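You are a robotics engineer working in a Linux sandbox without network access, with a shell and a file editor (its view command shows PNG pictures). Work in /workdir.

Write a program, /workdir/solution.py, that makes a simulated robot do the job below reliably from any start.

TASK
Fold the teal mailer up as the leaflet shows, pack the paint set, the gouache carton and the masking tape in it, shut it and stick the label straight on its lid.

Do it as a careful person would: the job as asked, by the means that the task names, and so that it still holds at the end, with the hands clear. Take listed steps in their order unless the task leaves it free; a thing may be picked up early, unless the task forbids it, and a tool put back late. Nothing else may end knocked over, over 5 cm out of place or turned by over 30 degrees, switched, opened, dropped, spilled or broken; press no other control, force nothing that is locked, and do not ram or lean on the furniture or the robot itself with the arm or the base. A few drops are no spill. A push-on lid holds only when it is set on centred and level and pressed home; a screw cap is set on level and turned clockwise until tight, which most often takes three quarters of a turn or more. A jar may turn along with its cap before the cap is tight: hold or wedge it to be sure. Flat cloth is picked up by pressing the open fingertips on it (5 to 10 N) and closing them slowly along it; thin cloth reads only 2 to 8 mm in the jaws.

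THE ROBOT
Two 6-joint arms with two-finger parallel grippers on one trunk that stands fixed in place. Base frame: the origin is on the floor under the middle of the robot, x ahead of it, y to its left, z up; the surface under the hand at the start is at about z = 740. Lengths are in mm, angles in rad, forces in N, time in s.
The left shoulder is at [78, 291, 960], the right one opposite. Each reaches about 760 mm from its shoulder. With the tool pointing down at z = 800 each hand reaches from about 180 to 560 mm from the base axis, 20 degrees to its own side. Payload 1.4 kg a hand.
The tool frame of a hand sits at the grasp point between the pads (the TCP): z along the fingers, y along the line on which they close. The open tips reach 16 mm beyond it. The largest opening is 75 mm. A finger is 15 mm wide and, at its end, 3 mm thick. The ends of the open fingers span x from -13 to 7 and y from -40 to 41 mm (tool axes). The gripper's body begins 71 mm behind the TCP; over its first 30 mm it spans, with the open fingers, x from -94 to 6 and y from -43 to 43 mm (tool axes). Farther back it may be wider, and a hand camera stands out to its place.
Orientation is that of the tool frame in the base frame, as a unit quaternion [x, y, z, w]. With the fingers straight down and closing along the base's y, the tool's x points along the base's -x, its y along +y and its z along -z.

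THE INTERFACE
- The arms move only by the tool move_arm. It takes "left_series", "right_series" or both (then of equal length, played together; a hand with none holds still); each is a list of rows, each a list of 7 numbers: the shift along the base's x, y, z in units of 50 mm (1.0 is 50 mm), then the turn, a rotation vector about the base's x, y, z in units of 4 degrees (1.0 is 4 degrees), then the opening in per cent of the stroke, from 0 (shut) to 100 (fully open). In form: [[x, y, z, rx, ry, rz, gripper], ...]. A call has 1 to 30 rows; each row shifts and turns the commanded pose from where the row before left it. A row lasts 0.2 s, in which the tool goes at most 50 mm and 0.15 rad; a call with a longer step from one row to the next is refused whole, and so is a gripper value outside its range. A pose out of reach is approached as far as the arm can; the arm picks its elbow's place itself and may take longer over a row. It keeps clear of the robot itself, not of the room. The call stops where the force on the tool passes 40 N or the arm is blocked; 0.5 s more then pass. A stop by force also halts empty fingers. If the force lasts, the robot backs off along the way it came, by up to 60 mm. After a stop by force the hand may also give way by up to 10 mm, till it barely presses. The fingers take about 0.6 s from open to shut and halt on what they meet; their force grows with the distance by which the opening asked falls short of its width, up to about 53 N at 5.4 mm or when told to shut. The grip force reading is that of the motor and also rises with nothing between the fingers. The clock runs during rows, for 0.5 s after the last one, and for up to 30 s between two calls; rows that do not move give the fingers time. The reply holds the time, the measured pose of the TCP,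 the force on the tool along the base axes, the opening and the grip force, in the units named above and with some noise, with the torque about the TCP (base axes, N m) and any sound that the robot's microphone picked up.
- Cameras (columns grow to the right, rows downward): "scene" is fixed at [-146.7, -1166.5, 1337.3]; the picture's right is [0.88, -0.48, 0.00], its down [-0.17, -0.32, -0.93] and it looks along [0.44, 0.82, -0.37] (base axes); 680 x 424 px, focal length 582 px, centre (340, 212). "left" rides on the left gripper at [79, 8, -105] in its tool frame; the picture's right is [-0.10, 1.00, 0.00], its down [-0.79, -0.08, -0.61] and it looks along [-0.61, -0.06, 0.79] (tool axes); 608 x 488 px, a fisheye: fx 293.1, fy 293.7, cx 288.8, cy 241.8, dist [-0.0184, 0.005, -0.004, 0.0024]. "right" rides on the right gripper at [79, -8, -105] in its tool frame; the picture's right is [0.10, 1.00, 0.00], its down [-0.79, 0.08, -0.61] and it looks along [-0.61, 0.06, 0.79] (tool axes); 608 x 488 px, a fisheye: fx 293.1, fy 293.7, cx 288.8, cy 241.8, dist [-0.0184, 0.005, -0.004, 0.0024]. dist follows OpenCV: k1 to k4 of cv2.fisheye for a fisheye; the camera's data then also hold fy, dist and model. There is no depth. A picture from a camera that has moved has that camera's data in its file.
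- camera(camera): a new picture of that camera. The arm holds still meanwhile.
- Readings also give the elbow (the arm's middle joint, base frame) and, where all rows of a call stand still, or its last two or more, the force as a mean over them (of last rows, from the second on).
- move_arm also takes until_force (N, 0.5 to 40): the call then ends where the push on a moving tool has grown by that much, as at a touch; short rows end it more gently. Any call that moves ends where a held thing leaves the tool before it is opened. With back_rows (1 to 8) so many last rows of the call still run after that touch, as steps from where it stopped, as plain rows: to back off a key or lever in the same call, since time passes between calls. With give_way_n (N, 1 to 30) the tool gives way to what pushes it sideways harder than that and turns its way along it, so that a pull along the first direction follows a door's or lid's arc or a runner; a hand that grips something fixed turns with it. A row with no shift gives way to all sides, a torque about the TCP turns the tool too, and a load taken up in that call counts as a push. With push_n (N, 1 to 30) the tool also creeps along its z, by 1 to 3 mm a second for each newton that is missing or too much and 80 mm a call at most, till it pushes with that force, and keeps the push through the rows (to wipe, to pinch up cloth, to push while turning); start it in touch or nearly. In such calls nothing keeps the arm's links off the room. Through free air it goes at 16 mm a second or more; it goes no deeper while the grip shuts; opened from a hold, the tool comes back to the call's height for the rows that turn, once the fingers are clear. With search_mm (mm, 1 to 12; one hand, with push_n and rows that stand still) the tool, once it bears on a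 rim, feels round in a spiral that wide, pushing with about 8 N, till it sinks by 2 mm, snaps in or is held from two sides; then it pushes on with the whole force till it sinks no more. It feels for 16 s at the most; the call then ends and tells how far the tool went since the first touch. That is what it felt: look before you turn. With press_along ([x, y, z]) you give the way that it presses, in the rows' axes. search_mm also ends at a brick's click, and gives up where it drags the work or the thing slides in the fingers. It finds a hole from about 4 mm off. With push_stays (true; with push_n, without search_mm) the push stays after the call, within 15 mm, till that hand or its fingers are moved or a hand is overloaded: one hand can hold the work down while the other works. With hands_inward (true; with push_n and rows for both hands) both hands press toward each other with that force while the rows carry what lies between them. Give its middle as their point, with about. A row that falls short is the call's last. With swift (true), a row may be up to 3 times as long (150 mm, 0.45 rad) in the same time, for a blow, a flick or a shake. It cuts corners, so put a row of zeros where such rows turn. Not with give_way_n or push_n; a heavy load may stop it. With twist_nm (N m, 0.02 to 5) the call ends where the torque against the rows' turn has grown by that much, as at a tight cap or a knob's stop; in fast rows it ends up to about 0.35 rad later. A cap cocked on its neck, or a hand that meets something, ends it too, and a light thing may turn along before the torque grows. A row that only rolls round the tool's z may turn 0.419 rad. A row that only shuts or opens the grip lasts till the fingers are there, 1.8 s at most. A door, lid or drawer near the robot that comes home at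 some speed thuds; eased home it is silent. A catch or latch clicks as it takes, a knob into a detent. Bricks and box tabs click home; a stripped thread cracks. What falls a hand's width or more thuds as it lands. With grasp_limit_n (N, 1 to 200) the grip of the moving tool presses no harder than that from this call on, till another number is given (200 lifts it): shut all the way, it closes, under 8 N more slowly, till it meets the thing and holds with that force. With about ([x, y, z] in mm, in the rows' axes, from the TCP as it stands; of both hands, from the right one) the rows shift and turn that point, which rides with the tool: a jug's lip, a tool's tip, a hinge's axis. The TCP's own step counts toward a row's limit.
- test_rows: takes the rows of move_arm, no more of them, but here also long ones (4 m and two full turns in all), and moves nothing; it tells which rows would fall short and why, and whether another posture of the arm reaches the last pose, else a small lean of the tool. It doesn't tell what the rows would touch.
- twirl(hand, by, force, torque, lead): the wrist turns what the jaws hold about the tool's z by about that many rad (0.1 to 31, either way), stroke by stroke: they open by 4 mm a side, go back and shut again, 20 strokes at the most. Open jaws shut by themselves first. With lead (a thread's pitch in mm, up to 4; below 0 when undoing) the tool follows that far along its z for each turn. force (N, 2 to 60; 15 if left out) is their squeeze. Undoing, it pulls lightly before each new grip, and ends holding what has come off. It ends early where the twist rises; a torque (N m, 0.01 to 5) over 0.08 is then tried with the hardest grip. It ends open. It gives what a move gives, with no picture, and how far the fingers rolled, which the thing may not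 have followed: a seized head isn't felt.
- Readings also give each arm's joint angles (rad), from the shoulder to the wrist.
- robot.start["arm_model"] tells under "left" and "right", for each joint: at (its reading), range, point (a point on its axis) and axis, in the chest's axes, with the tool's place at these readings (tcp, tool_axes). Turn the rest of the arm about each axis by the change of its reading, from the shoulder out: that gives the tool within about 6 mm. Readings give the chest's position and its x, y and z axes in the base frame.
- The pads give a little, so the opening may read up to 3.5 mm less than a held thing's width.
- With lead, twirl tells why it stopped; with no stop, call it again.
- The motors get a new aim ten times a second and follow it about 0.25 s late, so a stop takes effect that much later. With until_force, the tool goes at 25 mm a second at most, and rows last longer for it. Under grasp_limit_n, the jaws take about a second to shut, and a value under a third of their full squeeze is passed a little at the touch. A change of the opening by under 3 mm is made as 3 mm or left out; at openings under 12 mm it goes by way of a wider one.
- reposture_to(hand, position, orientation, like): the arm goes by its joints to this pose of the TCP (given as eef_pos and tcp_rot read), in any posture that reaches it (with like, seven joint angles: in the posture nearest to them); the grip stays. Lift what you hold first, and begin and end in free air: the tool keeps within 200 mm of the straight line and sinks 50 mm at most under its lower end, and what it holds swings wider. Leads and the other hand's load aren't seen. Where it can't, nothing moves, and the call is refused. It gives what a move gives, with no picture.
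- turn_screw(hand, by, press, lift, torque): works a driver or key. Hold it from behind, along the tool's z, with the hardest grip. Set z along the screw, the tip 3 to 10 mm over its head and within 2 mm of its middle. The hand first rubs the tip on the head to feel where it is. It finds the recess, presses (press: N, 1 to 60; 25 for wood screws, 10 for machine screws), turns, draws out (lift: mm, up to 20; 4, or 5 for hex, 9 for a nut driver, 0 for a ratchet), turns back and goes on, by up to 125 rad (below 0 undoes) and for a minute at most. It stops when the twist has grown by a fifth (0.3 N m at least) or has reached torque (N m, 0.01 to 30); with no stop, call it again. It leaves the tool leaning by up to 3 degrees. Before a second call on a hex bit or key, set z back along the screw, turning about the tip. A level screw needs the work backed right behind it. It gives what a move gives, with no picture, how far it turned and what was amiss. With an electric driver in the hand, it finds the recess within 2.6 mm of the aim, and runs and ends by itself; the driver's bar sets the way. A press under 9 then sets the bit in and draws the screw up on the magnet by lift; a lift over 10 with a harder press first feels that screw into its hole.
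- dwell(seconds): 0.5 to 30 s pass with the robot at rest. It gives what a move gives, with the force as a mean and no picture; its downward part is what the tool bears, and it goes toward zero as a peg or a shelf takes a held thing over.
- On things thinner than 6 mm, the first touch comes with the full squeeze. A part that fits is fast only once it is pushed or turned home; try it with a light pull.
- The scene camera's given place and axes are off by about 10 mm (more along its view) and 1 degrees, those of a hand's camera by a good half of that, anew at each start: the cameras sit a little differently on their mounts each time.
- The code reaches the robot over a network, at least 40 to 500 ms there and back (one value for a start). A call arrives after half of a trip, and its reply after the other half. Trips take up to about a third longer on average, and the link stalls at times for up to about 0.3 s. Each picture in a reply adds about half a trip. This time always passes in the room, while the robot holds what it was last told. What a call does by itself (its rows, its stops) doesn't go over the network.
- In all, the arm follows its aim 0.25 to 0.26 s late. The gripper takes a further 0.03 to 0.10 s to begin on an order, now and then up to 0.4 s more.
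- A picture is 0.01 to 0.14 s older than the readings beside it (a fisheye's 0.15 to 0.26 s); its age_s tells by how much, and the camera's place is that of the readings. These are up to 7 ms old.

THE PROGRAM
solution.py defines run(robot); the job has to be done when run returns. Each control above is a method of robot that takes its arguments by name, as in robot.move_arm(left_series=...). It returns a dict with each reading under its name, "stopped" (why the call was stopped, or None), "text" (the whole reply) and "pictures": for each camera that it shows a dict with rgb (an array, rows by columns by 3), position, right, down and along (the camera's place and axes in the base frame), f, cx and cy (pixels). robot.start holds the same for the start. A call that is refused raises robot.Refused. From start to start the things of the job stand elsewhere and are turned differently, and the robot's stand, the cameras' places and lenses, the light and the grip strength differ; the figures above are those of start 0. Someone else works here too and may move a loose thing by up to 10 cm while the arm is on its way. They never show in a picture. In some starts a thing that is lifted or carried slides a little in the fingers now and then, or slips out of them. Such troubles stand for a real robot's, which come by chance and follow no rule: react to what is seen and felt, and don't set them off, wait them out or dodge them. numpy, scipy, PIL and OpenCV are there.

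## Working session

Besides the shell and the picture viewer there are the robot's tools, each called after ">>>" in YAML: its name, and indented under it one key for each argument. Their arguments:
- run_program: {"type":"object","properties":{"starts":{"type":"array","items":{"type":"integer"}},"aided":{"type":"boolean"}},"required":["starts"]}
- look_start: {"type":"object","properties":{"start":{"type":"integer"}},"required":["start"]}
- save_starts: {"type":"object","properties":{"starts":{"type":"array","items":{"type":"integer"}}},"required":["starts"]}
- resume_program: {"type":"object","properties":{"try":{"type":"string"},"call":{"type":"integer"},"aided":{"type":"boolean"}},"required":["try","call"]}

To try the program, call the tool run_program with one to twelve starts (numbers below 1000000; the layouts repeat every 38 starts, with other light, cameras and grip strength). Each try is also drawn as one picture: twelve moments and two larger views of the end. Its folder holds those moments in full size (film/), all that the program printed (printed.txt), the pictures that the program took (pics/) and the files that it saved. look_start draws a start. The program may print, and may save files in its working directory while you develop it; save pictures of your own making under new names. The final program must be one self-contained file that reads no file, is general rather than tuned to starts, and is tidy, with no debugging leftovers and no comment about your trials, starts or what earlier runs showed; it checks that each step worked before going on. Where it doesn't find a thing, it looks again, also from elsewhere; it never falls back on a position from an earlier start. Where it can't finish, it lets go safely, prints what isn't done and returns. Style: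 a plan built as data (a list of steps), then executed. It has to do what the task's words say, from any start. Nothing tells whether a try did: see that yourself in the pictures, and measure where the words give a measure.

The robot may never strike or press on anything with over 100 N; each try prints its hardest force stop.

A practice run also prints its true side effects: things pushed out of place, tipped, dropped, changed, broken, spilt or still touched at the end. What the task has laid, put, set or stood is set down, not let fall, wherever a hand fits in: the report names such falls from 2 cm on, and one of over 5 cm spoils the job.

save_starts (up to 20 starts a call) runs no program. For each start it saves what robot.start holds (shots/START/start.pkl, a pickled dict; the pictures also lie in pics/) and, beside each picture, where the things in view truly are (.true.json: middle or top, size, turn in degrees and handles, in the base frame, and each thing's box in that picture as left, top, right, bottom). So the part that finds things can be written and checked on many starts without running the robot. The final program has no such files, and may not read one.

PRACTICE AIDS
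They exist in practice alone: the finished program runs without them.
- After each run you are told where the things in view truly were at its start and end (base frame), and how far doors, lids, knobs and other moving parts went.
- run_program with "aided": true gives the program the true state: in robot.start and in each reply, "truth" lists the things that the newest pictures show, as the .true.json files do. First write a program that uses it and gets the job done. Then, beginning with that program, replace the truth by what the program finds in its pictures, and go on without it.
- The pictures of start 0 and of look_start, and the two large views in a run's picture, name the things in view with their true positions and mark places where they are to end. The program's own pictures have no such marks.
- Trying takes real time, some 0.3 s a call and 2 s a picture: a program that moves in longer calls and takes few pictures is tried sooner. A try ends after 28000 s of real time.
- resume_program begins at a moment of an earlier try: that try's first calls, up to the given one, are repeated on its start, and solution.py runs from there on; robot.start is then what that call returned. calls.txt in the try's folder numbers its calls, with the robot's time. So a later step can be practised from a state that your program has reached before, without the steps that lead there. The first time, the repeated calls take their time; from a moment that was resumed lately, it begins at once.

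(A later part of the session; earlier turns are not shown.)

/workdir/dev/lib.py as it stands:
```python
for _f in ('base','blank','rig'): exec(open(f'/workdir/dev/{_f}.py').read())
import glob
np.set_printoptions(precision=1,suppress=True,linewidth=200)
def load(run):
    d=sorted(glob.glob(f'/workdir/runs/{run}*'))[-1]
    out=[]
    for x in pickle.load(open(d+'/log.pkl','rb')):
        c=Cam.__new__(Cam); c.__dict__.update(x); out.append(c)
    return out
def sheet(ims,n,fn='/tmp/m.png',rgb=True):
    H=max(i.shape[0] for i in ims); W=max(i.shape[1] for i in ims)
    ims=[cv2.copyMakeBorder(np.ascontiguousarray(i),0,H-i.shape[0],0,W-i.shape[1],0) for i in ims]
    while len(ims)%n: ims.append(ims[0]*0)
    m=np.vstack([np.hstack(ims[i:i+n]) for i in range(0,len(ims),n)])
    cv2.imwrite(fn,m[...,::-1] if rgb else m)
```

```bash
cd /workdir; cat v2/c2.py
```

```text
# ---------------------------------------------------------------- the arms

JOINTS = [0, 1, 3, 4, 5, 6]                                     # the readings that belong to real joints
STIFFNESS = np.array([80, 80, 80, 10, 10, 10]) * 1000.0         # of the motors, N mm a radian
FLEX = np.array([0.14, 0.14, 0.14, 0.07, 0.07, 0.02])           # unread give, as a share of the motors' give
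STICTION = np.radians([0.14, 0.33, 0.27, 0.25, 0.24, 0.16])     # how far a moving joint trails its command
TIP = np.array([-2.0, 0.0, 15.0])                               # the middle of the shut fingertips, tool axes
OPEN_TIPS = np.array([[5.5, -39.0, 15.0], [5.5, 39.6, 15.0]])   # their corners as the hand camera sees them open
OPEN = 75.0


class Arm:
    """One arm: its fitted kinematics, its latest readings and what it was last told."""

    def __init__(self, start, name):
        self.name, self.side = name, 1 if name == 'left' else -1
        model = start['arm_model'][name]
        chest = pose(start['chest position'], np.array(start['chest axes']).T)
        self.rest = np.array(model['at'])[JOINTS]
        self.limits = np.array(model['range'])[JOINTS].T
        self.points = apply(chest, model['point'])[JOINTS]
        self.axes = np.array([unit(chest[:3, :3] @ model['axis'][j]) for j in JOINTS])
        self.tool = chest @ pose(model['tcp'], Rotation.from_matrix(np.array(model['tool_axes']).T).as_matrix())
        self.read(start)
        self.given_mount = inv(self.reading) @ Picture(start['pictures'][name]).pose
        self.trim, self.lead = np.zeros(6), np.zeros(6)
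        self.point, self.grip = TIP, min(self.width, OPEN)
        self.forget_commands()
        self.adopt(np.zeros(18))

    def read(self, reply):
        axes = Rotation.from_quat(reply[self.name + '_tcp_rot']).as_matrix()
        self.reading = pose(reply[self.name + '_eef_pos'], axes)
        self.q = np.array(reply[self.name + '_joint angles'])[JOINTS]
        self.width = reply[self.name + '_grip_width']

    def forget_commands(self):
        self.sent, self.target = self.reading, self.q
        self.push, self.bend = ZERO, np.zeros(6)

    def adopt(self, fit):
        """Takes on joint offsets (6), a shift and a turn of the whole arm (6) and of its camera (6)."""
        self.fit, self.offsets = fit, np.radians(fit[:6])
        self.stand = shifted(about(self.points[0], from_rotvec(np.radians(fit[9:12]))), fit[6:9])
        self.mount = nudged(self.given_mount, fit[12:])

    def nominal(self, q):
        """The tool pose, joint points and joint axes that the controller reckons with."""
        T, points, axes = np.eye(4), [], []
        for point, axis, angle in zip(self.points, self.axes, q - self.rest):
            points.append(apply(T, point))
            axes.append(T[:3, :3] @ axis)
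            T = T @ about(point, from_rotvec(axis * angle))
        return T @ self.tool, np.array(points), np.array(axes)

    def actual(self, q):
        """The real tool pose at these readings, with the offsets and the sag, and its Jacobian."""
        T, points, axes = self.nominal(q)
        places = np.array([points[1:3].mean(0), points[2:4].mean(0), points[4], apply(T, [-35, 0, -110])])
        weights = np.array([12, 12, 4.4, 11]) * (np.array([1, 2, 3, 5]) >= np.arange(6)[:, None])
        moments = np.cross(weights @ places - weights.sum(1)[:, None] * points, -Z)
        T, points, axes = self.nominal(q + self.offsets + (moments * axes).sum(1) * FLEX / STIFFNESS)
        return self.stand @ T, np.r_[np.cross(axes, T[:3, 3] - points).T, axes.T]

    def solve(self, T, q, lever=200.0, margin=0.0):
        """Joint angles near q that bring the real tool to T, and the distance left."""
        low, high = self.limits[0] + margin, self.limits[1] - margin
        scale = np.repeat([1, lever], 3)
        for _ in range(50):
            now, J = self.actual(q)
            error, J = np.concatenate(difference(T, now)) * scale, J * scale[:, None]
            if norm(error) < 0.05:
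                break
            for _ in range(2):
                step = np.linalg.solve(J.T @ J + 25 * np.eye(6), J.T @ error)
                J = J * ~((q <= low) & (step < 0) | (q >= high) & (step > 0))
            if np.abs(step).max() < 1e-4:
                break
            q = np.clip(q + step * min(1, 0.4 / np.abs(step).max()), low, high)
        return q, norm(error)

    def reaches(self, T, margin=0.15):
        q, left = self.solve(T, self.rest, margin=margin)
        return left < 1 and q[2] > 0.55

    def loaded(self):
        """The joint readings with the give that the present load adds to them unread."""
        return self.q + FLEX * (self.q - self.target - self.bend)

    def now(self):
        return self.actual(self.loaded())[0]

    def goal(self):
        return self.actual(self.target)[0]

    def point_jacobian(self, q):
        T, J = self.actual(q)
        return J[:3] + np.cross(J[3:].T, T[:3, :3] @ self.point).T

    def spring(self):
        """The stiffness at the working point, N a mm, in base axes."""
        J = self.point_jacobian(self.target)
        return inv(J * (1 + FLEX) / STIFFNESS @ J.T)

    def command(self, q, push):
        """The pose to ask for so that the joints end at q while the working point pushes with this force."""
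        bend = self.point_jacobian(q).T @ push * (1 + FLEX) / STIFFNESS
        self.lead = np.clip(self.lead + (q + bend - self.target - self.bend) / 0.002, -1, 1)
        self.target, self.bend, self.push = q, bend, push
        return self.nominal(q + bend + self.trim + STICTION * self.lead)[0]

    def row(self, T, push):
        """One row of move_arm toward the real pose T."""
        q, left = self.solve(T, self.target)
        if left > 5:
            raise Trouble(f'the {self.name} hand cannot reach {T[:3, 3].round()}')
        d, w = difference(self.command(q, push), self.sent)
        if norm(d) < 0.1 and norm(w) < 1e-3:
            d = w = ZERO
        d, w = d * 49.5 / max(norm(d), 49.5), w * 0.148 / max(norm(w), 0.148)
        self.sent = pose(self.sent[:3, 3] + d, from_rotvec(w) @ self.sent[:3, :3])
        return [float(v) for v in (*d / 50, *np.degrees(w) / 4, 100 * self.grip / OPEN)]


class Rig:
    """Both arms and the cameras."""

    def __init__(self, robot):
        self.robot = robot
        self.left, self.right = self.arms = [Arm(robot.start, name) for name in ('left', 'right')]

    def move(self, ways, step=30, rest=0, **options):
        """Plays ways {arm: [(pose, push), ...]} together, step mm a row, then stands for some rows."""
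        stops = {arm: [(arm.goal(), arm.push)] + way for arm, way in ways.items()}
        dense = {arm: [] for arm in ways}
        for k in range(1, max(map(len, stops.values()))):
            legs = {arm: (way[min(k, len(way)) - 1], way[min(k, len(way) - 1)]) for arm, way in stops.items()}
            sizes = [[norm(v) / most for v, most in zip((*difference(B, A), g - f), (step, min(0.13, step / 120), 3))]
                     for (A, f), (B, g) in legs.values()]
            n = max(1, math.ceil(np.max(sizes) - 0.01))
            for arm, ((A, f), (B, g)) in legs.items():
                dense[arm] += [(blend(A, B, t), f + (g - f) * t) for t in np.arange(1, n + 1) / n]
        dense = {arm: way + way[-1:] * rest for arm, way in dense.items()}
        for first in range(0, max(map(len, dense.values())), 30):
            rows = {arm.name + '_series': [arm.row(*stop) for stop in way[first:first + 30]]
                    for arm, way in dense.items()}
            self.send(rows, options)

    def send(self, rows, options):
        reply = self.robot.move_arm(**rows, **options)
        for arm in self.arms:
            arm.read(reply)
        if reply['stopped'] or 'out of reach' in reply['text']:
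            for arm in self.arms:
                if reply['stopped'] or arm.name + ' hand out of reach' in reply['text']:
                    arm.forget_commands()
            raise Trouble(f"a move was cut short: {reply['stopped'] or 'out of reach'}")

    def travel(self, arm, poses):
        """Takes a free hand through these poses by its joints, as near to each as it gets."""
        way, q = [], arm.target
        for T in poses:
            goal = arm.solve(T, arm.rest, lever=40, margin=0.03)[0]
            d, w = difference(arm.actual(goal)[0], arm.actual(q)[0])
            n = math.ceil(max(norm(d) / 36, norm(w) / 0.11, np.abs(goal - q).max() / 0.15, 0.1))
            way += [(arm.actual(q + (goal - q) * t)[0], ZERO) for t in np.arange(1, n + 1) / n]
            q = goal
        self.move({arm: way}, step=42, rest=1)

    def look(self, arm):
        picture = Picture(self.robot.camera(camera=arm.name)['pictures'][arm.name])
        picture.pose = arm.now() @ arm.mount
        return picture


class Hand:
    """An arm that works in the frame of a thing; with mirror -1 that frame's x is read the other way round."""

    def __init__(self, rig, arm, thing, mirror=1):
        self.rig, self.arm, self.thing = rig, arm, thing
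        self.flip, self.flip_tool = np.diag([mirror, 1.0, 1.0]), np.diag([1.0, mirror, 1.0])
        self.work_with(TIP)

    def work_with(self, point):
        """Makes this point of the tool the one that places and pushes refer to."""
        self.point, self.arm.point = np.array(point, float), self.flip_tool @ point

    def axes(self):
        return self.thing.frame[:3, :3] @ self.flip

    def pose(self, p, R):
        return pose(self.thing.frame[:3, 3] + self.axes() @ (p - R @ self.point), self.axes() @ R @ self.flip_tool)

    def local(self, T):
        """The working point and the tool axes of a tool pose."""
        R = self.axes().T @ T[:3, :3] @ self.flip_tool
        return self.axes().T @ (T[:3, 3] - self.thing.frame[:3, 3]) + R @ self.point, R

    def tip(self):
        return self.local(self.arm.now())[0]

    def goal(self):
        return self.local(self.arm.goal())

    def way(self, *stops):
        """Stops are (place, tool axes) or (place, tool axes, push)."""
        return {self.arm: [(self.pose(np.array(p, float), R), self.axes() @ (push[0] if push else ZERO))
                           for p, R, *push in stops]}

    def move(self, *stops, step=20, rest=0, grip=None, **options):
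        if grip is not None:
            self.arm.grip = grip
        self.rig.move(self.way(*stops), step, rest, **options)

    def push(self, force, **options):
        self.move((*self.goal(), np.array(force, float)), **{'rest': 1, **options})

    def go(self, p, R, over=0, back=30, grip=None):
        """Rises to a height, crosses over, and comes in along the fingers."""
        if grip is not None:
            self.arm.grip = grip
        start, near = self.arm.goal(), self.pose(p - R[:, 2] * back, R)
        z = max(start[2, 3], near[2, 3], TABLE + over)
        self.rig.travel(self.arm, [shifted(T, Z * (z - T[2, 3])) for T in (start, near)] + [near])
        if back:
            self.move((p, R), step=12, rest=1)

    def withdraw(self, distance):
        """Eases off and backs out along the fingers."""
        p, R = self.goal()
        self.move((p, R), (p - R[:, 2] * distance, R), step=15)

    def spring(self):
        return self.axes().T @ self.arm.spring() @ self.axes()
```

```bash
cd /workdir; cat v2/c3.py v2/lib.py
```

```text
# ---------------------------------------------------------------- the mailer

BOARD = 3.0
SIDES = (1, -1)


def die_cut():
    """name: (parent, a point of the crease, the way from the crease to the free edge, outline), lying flat."""
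    def whole(half):
        return half + [(-x, y) for x, y in half[::-1]]

    notch = [(5.5, -101.6), (9.5, -105.5), (10.9, -111)]
    panels = {
        'base': (None, None, None, whole([(93.2, -56.5), (93.2, 56.5)])),
        'front': ('base', (0, -56.5), (0, -1), whole(notch + [(89.9, -111), (89.9, -56.5)])),
        'back': ('base', (0, 56.5), (0, 1), whole([(89.9, 56.5), (89.9, 111.7)])),
        'lid': ('back', (0, 111.7), (0, 1), whole([(82, 111.7), (82, 221)])),
        'flap': ('lid', (0, 221), (0, 1), whole([(77, 221), (77, 248), (74.5, 258), (68.5, 264), (60, 267.5)])),
    }
    ear = [(89.9, 59), (137.7, 59), (141.9, 63.5), (141.9, 93.3), (117.5, 107.3), (89.9, 109.4)]
    wing = [(82, 113), (89.9, 115.5), (103, 123), (112, 133.5), (127.5, 159.5), (127.5, 198), (82, 213.5)]
    for s in SIDES:
        for name, parent, outline in (
                ('front ear', 'front', [(x, -y) for x, y in ear]), ('back ear', 'back', ear), ('wing', 'lid', wing),
                ('outer', 'base', [(93.2, -57), (148.3, -57), (148.3, 57), (93.2, 57)]),
                ('top', ('outer', s), [(148.3, -53.8), (155.1, -53.8), (155.1, 53.8), (148.3, 53.8)]),
                ('inner', ('top', s), [(155.1, -53.8), (208, -50.4), (208, 50.4), (155.1, 53.8)])):
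            panels[name, s] = (parent, (s * outline[0][0], 0), (s, 0), [(s * x, y) for x, y in outline])
    return panels


PANELS = die_cut()


def panel_pose(name, angles):
    """Carries points of the flat blank to where they lie with the creases at these angles."""
    parent, point, out, _ = PANELS[name]
    if parent is None:
        return np.eye(4)
    crease = about(np.r_[point, BOARD / 2], turn((out[1], -out[0], 0), angles.get(name, 0)))
    return panel_pose(parent, angles) @ crease


def rim(outline, step=6.0):
    """Points round an outline, and for each the way on and whether it lies well inside a straight edge."""
    points, ways, plain = [], [], []
    for a, b in zip(np.array(outline, float), np.roll(outline, -1, 0)):
        n = math.ceil(norm(b - a) / step)
        points += [np.r_[a + (b - a) * k / n, 0] for k in range(n)]
        ways += [np.r_[unit(b - a), 0]] * n
        plain += [False] + [True] * (n - 1)
    return np.array(points), np.array(ways), np.array(plain)


RIMS = {name: rim(panel[3]) for name, panel in PANELS.items()}


def colours(rgb):
    """Which of these colours are the mailer's teal, and which the table's wood."""
    r, g, b = np.moveaxis(np.asarray(rgb, np.float32), -1, 0)
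    teal = ((g - r) / (g + r + 20) > 0.14) & (g > 0.72 * b)
    return teal, ((r - b) / (r + b + 20) > 0.06) & (r > 70)


def cover(picture, T, angles, zoom=1):
    """The part of a picture that the mailer covers, seen from the pose T in its frame."""
    mask = np.zeros(np.array(picture.rgb.shape[:2]) * zoom, np.uint8)
    for name, (points, _, _) in RIMS.items():
        P = panel_pose(name, angles)
        for z in np.linspace(0, BOARD, 1 + 2 * zoom):
            uv = (picture.project(apply(P, points + Z * z), T) + 0.5) * zoom - 0.5
            cv2.fillPoly(mask, [np.clip(uv * 16, -1e6, 1e6).round().astype(np.int32)], 1, shift=4)
    return mask


def silhouette(picture, T, angles):
    """Points of the panels that bound the mailer in a picture: {name: points}, their pixels and normals."""
    mask = cover(picture, T, angles, 2)

    def covered(uv):
        u, v = np.clip((uv * 2 + 0.5).round().astype(int), 0, np.array(mask.shape[::-1]) - 1).T
        return mask[v, u] > 0

    found, pixels, normals = {}, [], []
    for name, (points, ways, plain) in RIMS.items():
        P, points, ways = panel_pose(name, angles), points[plain], ways[plain]
        low, high = (picture.project(apply(P, points + Z * z), T) for z in (0, BOARD))
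        along = picture.project(apply(P, points + ways), T) - low
        normal = along[:, ::-1] * [1, -1] / (norm(along, axis=1, keepdims=True) + 1e-9)
        points, low, high, normal = np.r_[points, points], np.r_[low, low], np.r_[high, high], np.r_[normal, -normal]
        upper = ((high - low) * normal).sum(1, keepdims=True) > 0
        uv = np.where(upper, high, low)
        keep = covered(uv - 2.5 * normal) & ~covered(uv + 1.2 * normal) & ~covered(uv + 5 * normal)
        found[name] = (points + upper * Z * BOARD)[keep]
        pixels.append(uv[keep])
        normals.append(normal[keep])
    return found, np.concatenate(pixels), np.concatenate(normals)


def find_edges(picture, pixels, normals, reach):
    """How far along each normal teal gives way to the table, and whether it does."""
    t = np.arange(-reach - 4, reach + 4.01, 0.5)
    rgb = picture.sample(pixels[:, None] + t[:, None] * normals[:, None])
    (teal, wood), red = colours(rgb), rgb[..., 0]
    k, rows = np.arange(8, len(t) - 8), np.arange(len(pixels))
    rise = red[:, k + 1] + red[:, k + 2] - red[:, k - 1] - red[:, k - 2]
    rise *= (teal[:, k - 8] | teal[:, k - 5]) & wood[:, k + 6] & (red[:, k + 6] > 1.4 * red[:, k - 6])
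    rise *= 1 - 0.3 * np.abs(t[k]) / reach
    best = rise.argmax(1) + 8
    near = red[rows[:, None], best[:, None] + np.arange(-6, 7)]
    low, high = near[:, :5].min(1, keepdims=True), near[:, -2:].mean(1, keepdims=True)
    share = np.clip((near - low) / np.maximum(high - low, 1), 0, 1)
    return t[best] + 0.5 * (6.5 - share.sum(1)), rise.max(1) > 15


def fit_silhouette(pictures, frame, angles, free=(), slack=(1.0, 0.2), reaches=(24, 14, 8, 4, 2)):
    """Fits the mailer's frame and the free creases to pictures whose cameras may be off by slack (mm, degrees).

    Gives the frame, the angles, the cameras' poses in that frame and the number of edge points that agree.
    """
    spread = np.r_[30, 30, 8, [25] * len(free), np.tile(np.repeat(slack, 3), len(pictures))]
    x, errors = np.zeros(len(spread)), np.zeros(0)

    def state(x):
        F = nudged(frame, [x[0], x[1], 0, 0, 0, x[2]])
        bent = {**angles, **{name: angles.get(name, 0) + d for name, d in zip(free, x[3:])}}
        return F, bent, [inv(F) @ nudged(p.pose, d) for p, d in zip(pictures, x[3 + len(free):].reshape(-1, 6))]

    for reach in reaches:
        _, bent, cameras = state(x)
        matches = []
        for picture, T in zip(pictures, cameras):
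            points, pixels, normals = silhouette(picture, T, bent)
            offsets, good = find_edges(picture, pixels, normals, reach) if len(pixels) else (pixels[:, 0], [])
            matches.append((points, pixels + normals * offsets[:, None], normals, good))

        def misfit(x):
            _, bent, cameras = state(x)
            poses, out = {name: panel_pose(name, bent) for name in PANELS}, []
            for picture, T, (points, pixels, normals, good) in zip(pictures, cameras, matches):
                places = np.concatenate([apply(poses[name], p) for name, p in points.items()])
                out.append(((picture.project(places, T) - pixels) * normals).sum(1)[good])
            return np.concatenate(out)

        errors = misfit(x)
        if len(errors) < 12:
            break
        J = np.array([(misfit(x + 0.05 * e) - errors) / 0.05 for e in np.eye(len(x))]).T
        for _ in range(6):
            scale = max(0.5, 1.5 * np.median(np.abs(errors)))
            W = J.T / (1 + (errors / (2 * scale)) ** 2) / 4
            step = -np.linalg.solve(W @ J + np.diag(spread ** -2.0), W @ errors + x / spread ** 2)
            x, errors = x + step, errors + J @ step
    return (*state(x), int((np.abs(errors) < 1).sum()))


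def find_blank(picture):
    """The flat blank's frame as one picture suggests it, by matching its shape to a view from above."""
    cell = 6.0
    xs, ys = np.arange(-100, 950, cell), np.arange(-650, 650, cell)
    grid = np.stack([*np.meshgrid(xs, ys), np.full((len(ys), len(xs)), TABLE)], -1)
    teal, wood = colours(picture.sample(picture.project(grid)))
    votes, best = np.float32(teal) - np.float32(wood), (0, None)
    for yaw in range(0, 360, 4):
        shape = np.zeros((101, 101), np.float32)
        for points, _, _ in RIMS.values():
            cv2.fillPoly(shape, [((points @ turn(Z, yaw).T)[:, :2] / cell + 50).round().astype(np.int32)], 1)
        shape = 2 * shape - cv2.dilate(shape, np.ones((13, 13)))
        _, score, _, (i, j) = cv2.minMaxLoc(cv2.filter2D(votes, -1, shape, borderType=cv2.BORDER_CONSTANT))
        best = max(best, (score, on_table(xs[i], ys[j], yaw)), key=lambda b: b[0])
    return best[1]


import glob,pickle,json,sys,time
for _f in ('c1','c2','c3'): exec(open(f'/workdir/v2/{_f}.py').read())
np.set_printoptions(precision=1,suppress=True,linewidth=200)
def start(s): return pickle.load(open(f'/workdir/shots/{s}/start.pkl','rb'))
def truth(s):
    T={}
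    for c in ('scene','left','right'):
        for t in json.load(open(f'/workdir/shots/{s}/pics/000_{c}.true.json'))['things']: T[t['name']]=t
    return T
def sheet(ims,n,fn='/tmp/m.png'):
    H=max(i.shape[0] for i in ims); W=max(i.shape[1] for i in ims)
    ims=[cv2.copyMakeBorder(np.ascontiguousarray(i),0,H-i.shape[0],0,W-i.shape[1],0) for i in ims]
    while len(ims)%n: ims.append(ims[0]*0)
    cv2.imwrite(fn,np.vstack([np.hstack(ims[i:i+n]) for i in range(0,len(ims),n)])[...,::-1])
```

```bash
cd /workdir/dev; cat rig.py
```

```text
from scipy.optimize import least_squares
TABLE=740.
FRICTION=np.radians([.14,.33,.27,.25,.24,.16])
JOINTS=[0,1,3,4,5,6]
STIFFNESS=np.array([80,80,80,10,10,10])*1000.
TIP=np.array([-2,0,15.])
inv=np.linalg.inv
def rotvec(R): return cv2.Rodrigues(np.ascontiguousarray(R))[0].ravel()
def blend(A,B,t): return pose(A[:3,3]+(B[:3,3]-A[:3,3])*t,cv2.Rodrigues(rotvec(B[:3,:3]@A[:3,:3].T)*t)[0]@A[:3,:3])
def shifted(T,d): return pose(T[:3,3]+d,T[:3,:3])
def apply(T,P): return np.asarray(P,float)@T[:3,:3].T+T[:3,3]
warn=print
class Trouble(Exception): pass

HAND_BALLS=np.array([[-4,0,0,10],[-14,0,-22,22],[-25,0,-48,32],[-62,0,-58,24],[-18,20,-85,26],[-18,-20,-85,26],[-70,20,-85,26],[-70,-20,-85,26],
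                     [-44,0,-125,32],[-44,0,-166,36],[75,0,-115,22],[45,0,-125,12],[15,0,-125,12]],float)
def gap(A,B): return (np.linalg.norm(A[:,None,:3]-B[None,:,:3],axis=2)-A[:,None,3]-B[None,:,3]).min()
GUARD=np.array([[0,-3,-4,7,8],[0,-86,-5,-57,11],[0,-2,28,-58,9],[0,-2,-28,-58,9],[0,-38,-6,-132,19],[0,-89,35,-71,7],[0,-85,-38,-86,8],[0,-43,0,-162,34],[0,91,0,-118,7],[0,48,0,-117,7],
  [1,34,-3,-13,29],[2,-1,9,-1,49],[2,-9,-42,71,23],[2,-17,-39,12,26],[1,-30,2,-4,31],[3,-3,7,-10,47],[3,-4,8,22,44],[3,-2,-32,65,32],[3,0,-27,107,37],[3,-12,-30,142,38],[3,-24,-32,178,39],[3,0,0,224,46],[3,-11,3,266,56],[3,-41,-45,212,49]],float)
class Arm:
    def guard(s,q):
        T,_,P,A=s.kin.fk(q,True); F=np.array([T,pose(P[4],tool(A[5],A[4])),pose(P[3],tool(A[4],A[3])),pose(P[3],tool(P[2]-P[3],A[3]))])[GUARD[:,0].astype(int)]
        return np.c_[np.einsum('kij,kj->ki',F[:,:3,:3],GUARD[:,1:4])+F[:,:3,3],GUARD[:,4]]
    def balls(s,q):
        T,_,P,_=s.kin.fk(q+s.offset,True)
        links=[P[4]]+[P[3]+(P[2]-P[3])*t for t in np.linspace(0,1,7)]+[(P[3]+P[4])/2]
        return np.r_[np.c_[apply(T,HAND_BALLS[:,:3]),HAND_BALLS[:,3]],np.c_[links,np.full(len(links),50)]]
    def __init__(s,start,h):
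        s.h=h; s.side=1 if h=='left' else -1; s.kin=Kin(start,h)
        s.offset=np.zeros(6); s.read(start)
        s.sent=s.seen.copy()
        s.mount0=inv(s.seen)@Cam(start['pictures'][h]).T; s.mount=s.mount0.copy()
        s.goal=s.now(); s.trim=np.zeros(6); s.lead=np.zeros(6); s.aim=s.q.copy(); s.grip=min(100.,s.width/.75)
    def read(s,r):
        s.seen=read_pose(r,s.h); s.q=np.array(r[s.h+'_joint angles'])[JOINTS]
        s.width=r[s.h+'_grip_width']; s.force=np.array(r[s.h+'_force'])
    def now(s): return s.kin.fk(s.q+s.offset)
    def solve(s,T,q):
        q,e=s.kin.ik(T,q,s.offset)
        return q,e
    push=np.zeros(3); point=TIP; bend=np.zeros(6)
    def command(s,q,push):
        T,J,_,_=s.kin.fk(q+s.offset,True)
        bend=J.T@np.r_[push,np.cross(T[:3,:3]@s.point,push)]/STIFFNESS
        s.lead=np.clip(s.lead+(q+bend-s.aim-s.bend)/.002,-1,1); s.aim=q; s.bend=bend
        return s.kin.fk(q+bend+s.trim+FRICTION*s.lead)

class Rig:
    def __init__(s,robot):
        s.r=robot; s.last=robot.start; s.arm={h:Arm(robot.start,h) for h in HANDS}; s.calls=0; s.log=[]
    def take(s,r):
        s.last=r; s.calls+=1; s.truth=r.get('truth')
        for a in s.arm.values(): a.read(r)
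    def move(s,left=None,right=None,gl=None,gr=None,fl=None,fr=None,step=30,hold=0,**kw):
        ways={h:list(T) if isinstance(T,list) else [T] for h,T in zip(HANDS,(left,right)) if T is not None}
        for h,g in zip(HANDS,(gl,gr)):
            if g is not None:
                s.arm[h].grip=g/.75; ways.setdefault(h,[s.arm[h].goal])
        pushes={}
        for h,f in zip(HANDS,(fl,fr)):
            if f is not None: ways.setdefault(h,[s.arm[h].goal])
            pushes[h]=np.atleast_2d(np.zeros(3) if f is None else f).astype(float)
        n=max(max(len(w),len(pushes[h])) for h,w in ways.items()); was={h:s.arm[h].push for h in ways}
        flags=set(); dense={h:[] for h in ways}; at={h:s.arm[h].goal for h in ways}
        for k in range(n):
            to={h:w[min(k,len(w)-1)] for h,w in ways.items()}
            f={h:pushes[h][min(k,len(pushes[h])-1)] for h in ways}
            m=max(max(1,math.ceil(np.linalg.norm(f[h]-was[h])/4),math.ceil(np.linalg.norm(to[h][:3,3]-at[h][:3,3])/step),math.ceil(np.linalg.norm(rotvec(to[h][:3,:3]@at[h][:3,:3].T))/min(.13,step/120))) for h in ways)
            for h in ways: dense[h]+=[(blend(at[h],to[h],(i+1)/m),was[h]+(f[h]-was[h])*(i+1)/m) for i in range(m)]
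            at=to; was=f
        rows={}; sent={}; qs={h:[s.arm[h].q] for h in HANDS}; qc={h:[s.arm[h].aim+s.arm[h].bend] for h in HANDS}
        for h,way in dense.items():
            a=s.arm[h]; q=a.q.copy(); prev=a.sent; rows[h]=[]; sent[h]=[]
            for T,a.push in way+[way[-1]]*hold:
                q,e=a.solve(T,q)
                if e>3: raise Trouble(f'{h} hand cannot reach {T[:3,3].round()} {e:.0f} {q.round(2)}')
                qs[h].append(q); C=a.command(q,a.push); qc[h].append(q+a.bend)
                lim=np.minimum(q+a.bend-a.kin.rng[:,0],a.kin.rng[:,1]-q-a.bend)
                if lim.min()<.02: flags.add(f'{h} joint {lim.argmin()}')
                B=a.balls(q+a.bend)[:13]
                if ((B[:,0]-B[:,3]<172)&(B[:,2]-B[:,3]<860)).any(): flags.add(h+' body')
                d=C[:3,3]-prev[:3,3]; w=rotvec(C[:3,:3]@prev[:3,:3].T)
                if np.linalg.norm(d)<.1 and np.linalg.norm(w)<1e-3: d=w=np.zeros(3)
                d=d*min(1,49.5/(np.linalg.norm(d)+1e-9)); w=w*min(1,.148/(np.linalg.norm(w)+1e-9))
                prev=pose(prev[:3,3]+d,cv2.Rodrigues(w)[0]@prev[:3,:3]); sent[h].append((prev,T))
                rows[h].append([*map(float,d/50),*map(float,np.degrees(w)/4),float(a.grip)])
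        N=len(next(iter(rows.values())))
        gs=min(gap(*(s.arm[h].balls(qs[h][min(i,len(qs[h])-1)])[:14] for h in HANDS)) for i in range(1,N+1))
        gc=min(gap(*(s.arm[h].guard(qc[h][min(i,len(qc[h])-1)]) for h in HANDS)) for i in range(1,N+1))
        if gs<8 or gc<12 or flags: warn('GAP',s.calls,round(gs),round(gc),*flags)
        for i in range(0,N,30):
            s.take(s.r.move_arm(**{h+'_series':v[i:i+30] for h,v in rows.items()},**kw))
            for h in ways: s.arm[h].sent,s.arm[h].goal=sent[h][min(i+30,N)-1]
            notes=[l for l in s.last['text'].split('\n') if 'out of reach' in l or 'short' in l]
            if s.last['stopped'] or notes:
                print('STOP',s.last['time'],s.last['stopped'],notes); s.stops=getattr(s,'stops',0)+1
                if s.stops>2: raise Trouble('stops')
                for h in ways:
                    a=s.arm[h]; a.sent=a.seen.copy(); a.goal=a.now(); a.aim=a.q.copy(); a.push=np.zeros(3); a.bend=np.zeros(6); a.resume=True
                return False
        return True
    def settle(s,*hands,tol=.8,tries=3):
        for _ in range(tries):
            off=[h for h in hands if np.linalg.norm(s.arm[h].now()[:3,3]-s.arm[h].goal[:3,3])>tol]
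            if not off: return
            for h in off:
                a=s.arm[h]; e=a.aim-a.q; e[np.abs(e)<.0008]=0; a.trim+=e; a.lead=np.where(e,np.sign(e),a.lead)
            s.move(**{h:s.arm[h].goal for h in off},hold=1)
    def look(s,h,name=None):
        r=s.r.camera(camera=h); s.calls+=1; s.truth=r.get('truth'); c=Cam(r['pictures'][h]); c.hand=h; c.name=name
        if h!='scene':
            a=s.arm[h]; c.q=a.q.copy(); c.T=a.now()@a.mount; c.width=a.width; c.lag=a.aim+a.trim-a.q
        c.tools={k:a.now() for k,a in s.arm.items()}; c.truth=r.get('truth')
        s.log.append(dict(c.__dict__))
        return c
    def show(s,tag,F=np.eye(4),hands=HANDS):
        for h in hands:
            a=s.arm[h]; T=inv(F)@a.now(); G=inv(F)@a.goal
            print(tag,h[0],s.last['time'],'p',T[:3,3].round(1),'err',(T[:3,3]-G[:3,3]).round(1),np.degrees(rotvec(T[:3,:3]@G[:3,:3].T)).round(1),'F',(F[:3,:3].T@a.force).round(1),'w',a.width)
    def ck(s,name):
        d={k:v for k,v in s.__dict__.items() if k not in ('r','log','arm')}
        d['arm']={h:dict(a.__dict__,kin=a.kin.__dict__) for h,a in s.arm.items()}
        pickle.dump(d,open(f'ck_{name}.pkl','wb')); print('CK',name,s.calls)
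    def ang(s,tag='',F=None):
        o=[]
        for t in s.truth or []:
            n=t['name'].replace('teal mailer ','')
            if 'now' in t and abs(t['now'])>.5: o.append(''.join(w[0] for w in n.split())+f"={t['now']:.0f}")
            if n=='teal mailer': o.append(f"@{[int(c) for c in t['centre']]} {t['yaw']:.0f} t{t['tilt']}")
        print(tag,s.last['time'],' '.join(sorted(o)))
    def save(s): pickle.dump(s.log,open('log.pkl','wb'))

def finger_tips(cam):
    """Pixels of the two open fingertips: the dark shapes' points farthest up the picture."""
    g=cam.rgb.astype(np.float32).max(2); out=[]
    for y in (-39,39):
        u,v=cam.project([7,y,16],cam.mount).round().astype(int)
        win=cv2.resize(g[v-28:v+29,u-28:u+29],None,fx=4,fy=4,interpolation=cv2.INTER_LINEAR)
        dark=np.percentile(win,3); bg=np.median(win[:40]); 
        n,lab,st,_=cv2.connectedComponentsWithStats(cv2.morphologyEx((win<(dark+bg)/2).astype(np.uint8),cv2.MORPH_OPEN,np.ones((7,7))))
        k=[i for i in range(1,n) if st[i,1]+st[i,3]==len(win)]
        if not k: return None
        ys,xs=np.nonzero(lab==max(k,key=lambda i:st[i,4])); top=ys.min()
        out.append([(xs[ys<top+10].mean()+.5)/4-.5+u-28,(top)/4-.5+v-28])
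    return np.array(out)

def calibrate(rig,views,F):
    """views: (hand, joint readings, camera pose in the blank's frame, tip pixels, cam)."""
    def unpack(p):
        return F@pose([p[0],p[1],0],rot([0,0,1],p[2])),{h:(np.radians(p[3+12*i:9+12*i]),nudge(rig.arm[h].mount0,p[9+12*i:15+12*i])) for i,h in enumerate(HANDS)}
    def res(p):
        B,m=unpack(p); r=[]
        for h,q,T,tips,cam in views:
            A=rig.arm[h].kin.fk(q+m[h][0]); C=B@T@inv(m[h][1])
            r+=[*(A[:3,3]-C[:3,3])/.8,*rotvec(A[:3,:3]@C[:3,:3].T)*200/.6]
        for h in HANDS:
            v=[x for x in views if x[0]==h and x[3] is not None]
            if v and TIPS is not None: r+=[*(v[0][4].project(TIPS,m[h][1])-np.median([x[3] for x in v],0)).ravel()/.5]
        return np.r_[r,p[:3]/[30,30,10],p[3:]/np.tile([.5,.6,.5,2,2,2,4,4,4,1.5,1.5,1.5],2)]
    o=least_squares(res,np.zeros(27),loss='soft_l1',f_scale=2.)
    B,m=unpack(o.x)
    for h in HANDS:
        a=rig.arm[h]; a.offset,a.mount=m[h]; a.goal=a.kin.fk(a.aim+a.offset); a.trim=np.mean([v[4].lag for v in views if v[0]==h],0)
    print('cal',o.x.round(1),'rms',np.sqrt(np.mean(o.fun[:6*len(views)]**2)).round(2))
    return B
TIPS=np.array([[5.5,-39,15],[5.5,39.6,15]])
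def reachable(a,T,margin=.05):
    q,e=a.solve(T,a.kin.at); return e<.5 and np.min(np.minimum(q-a.kin.rng[:,0],a.kin.rng[:,1]-q))>margin
def survey(rig,F):
    views=[]; c=apply(F,[0,50,0])
    for h in HANDS:
        a=rig.arm[h]; o=HANDS[h=='left']
        az=math.degrees(math.atan2(c[1]-a.side*300,c[0]-60))
        first=True
        for rad,lat,z,out,roll,yaw in ((-40,0,900,0,0,0),(-20,-70,840,15,25,-50),(-90,0,850,0,0,0),(0,70,840,15,-25,50),(30,0,830,25,0,0)):
            for back in range(0,200,20):
                T=pose(np.r_[c[:2],z]+rot([0,0,1],az)@[rad-back,lat,0],rot([0,0,1],az)@rot([0,1,0],-out)@rot([1,0,0],roll)@rot([0,0,1],yaw)@DOWN)
                if reachable(a,T,.12): break
            rig.move(**{h:T},**({o:pose([250,-a.side*380,980],DOWN)} if first else {}),hold=1,step=45); first=False
            cam=rig.look(h,'cal'); cam.mount=a.mount
            Tc,n,e=fit_flat(cam,inv(F)@cam.T,(40,30,20,12,6,3,2))
            if n>90 and e<.35: views.append((h,cam.q,Tc,finger_tips(cam),cam))
        print(h,np.degrees([v[4].lag for v in views if v[0]==h]).std(0).round(2).tolist())
    return calibrate(rig,views,F)
def thing(r,n): return next((t for t in r['truth'] if t['name']==n),None)
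def true_frame(r):
    if not r["truth"]: return pose([388,-89,740],rot([0,0,1],-87))
    m=thing(r,'teal mailer'); return pose(m['centre'][:2]+[TABLE],rot([0,0,1],m['yaw']))

def resume(robot,run,name):
    import glob
    d=pickle.load(open(glob.glob(f'/workdir/runs/{run}_*/ck_{name}.pkl')[0],'rb'))
    g=Rig.__new__(Rig); g.__dict__.update(d); g.r=robot; g.log=[]; g.arm={}
    for h,x in d['arm'].items():
        a=Arm.__new__(Arm); a.__dict__.update(x); a.kin=Kin.__new__(Kin); a.kin.__dict__.update(x['kin']); g.arm[h]=a
    return g
X,Y,Z=np.eye(3)
def lean(toward,deg,camera):
    """Fingers down, tipped by deg so that they point toward a level direction; camera side as given."""
    R=tool(-Z,camera)
    return rot(np.cross(toward,Z),deg)@R if deg else R
def tip_at(p,R,point=(-2,0,15)): return pose(np.asarray(p,float)-R@point,R)
```

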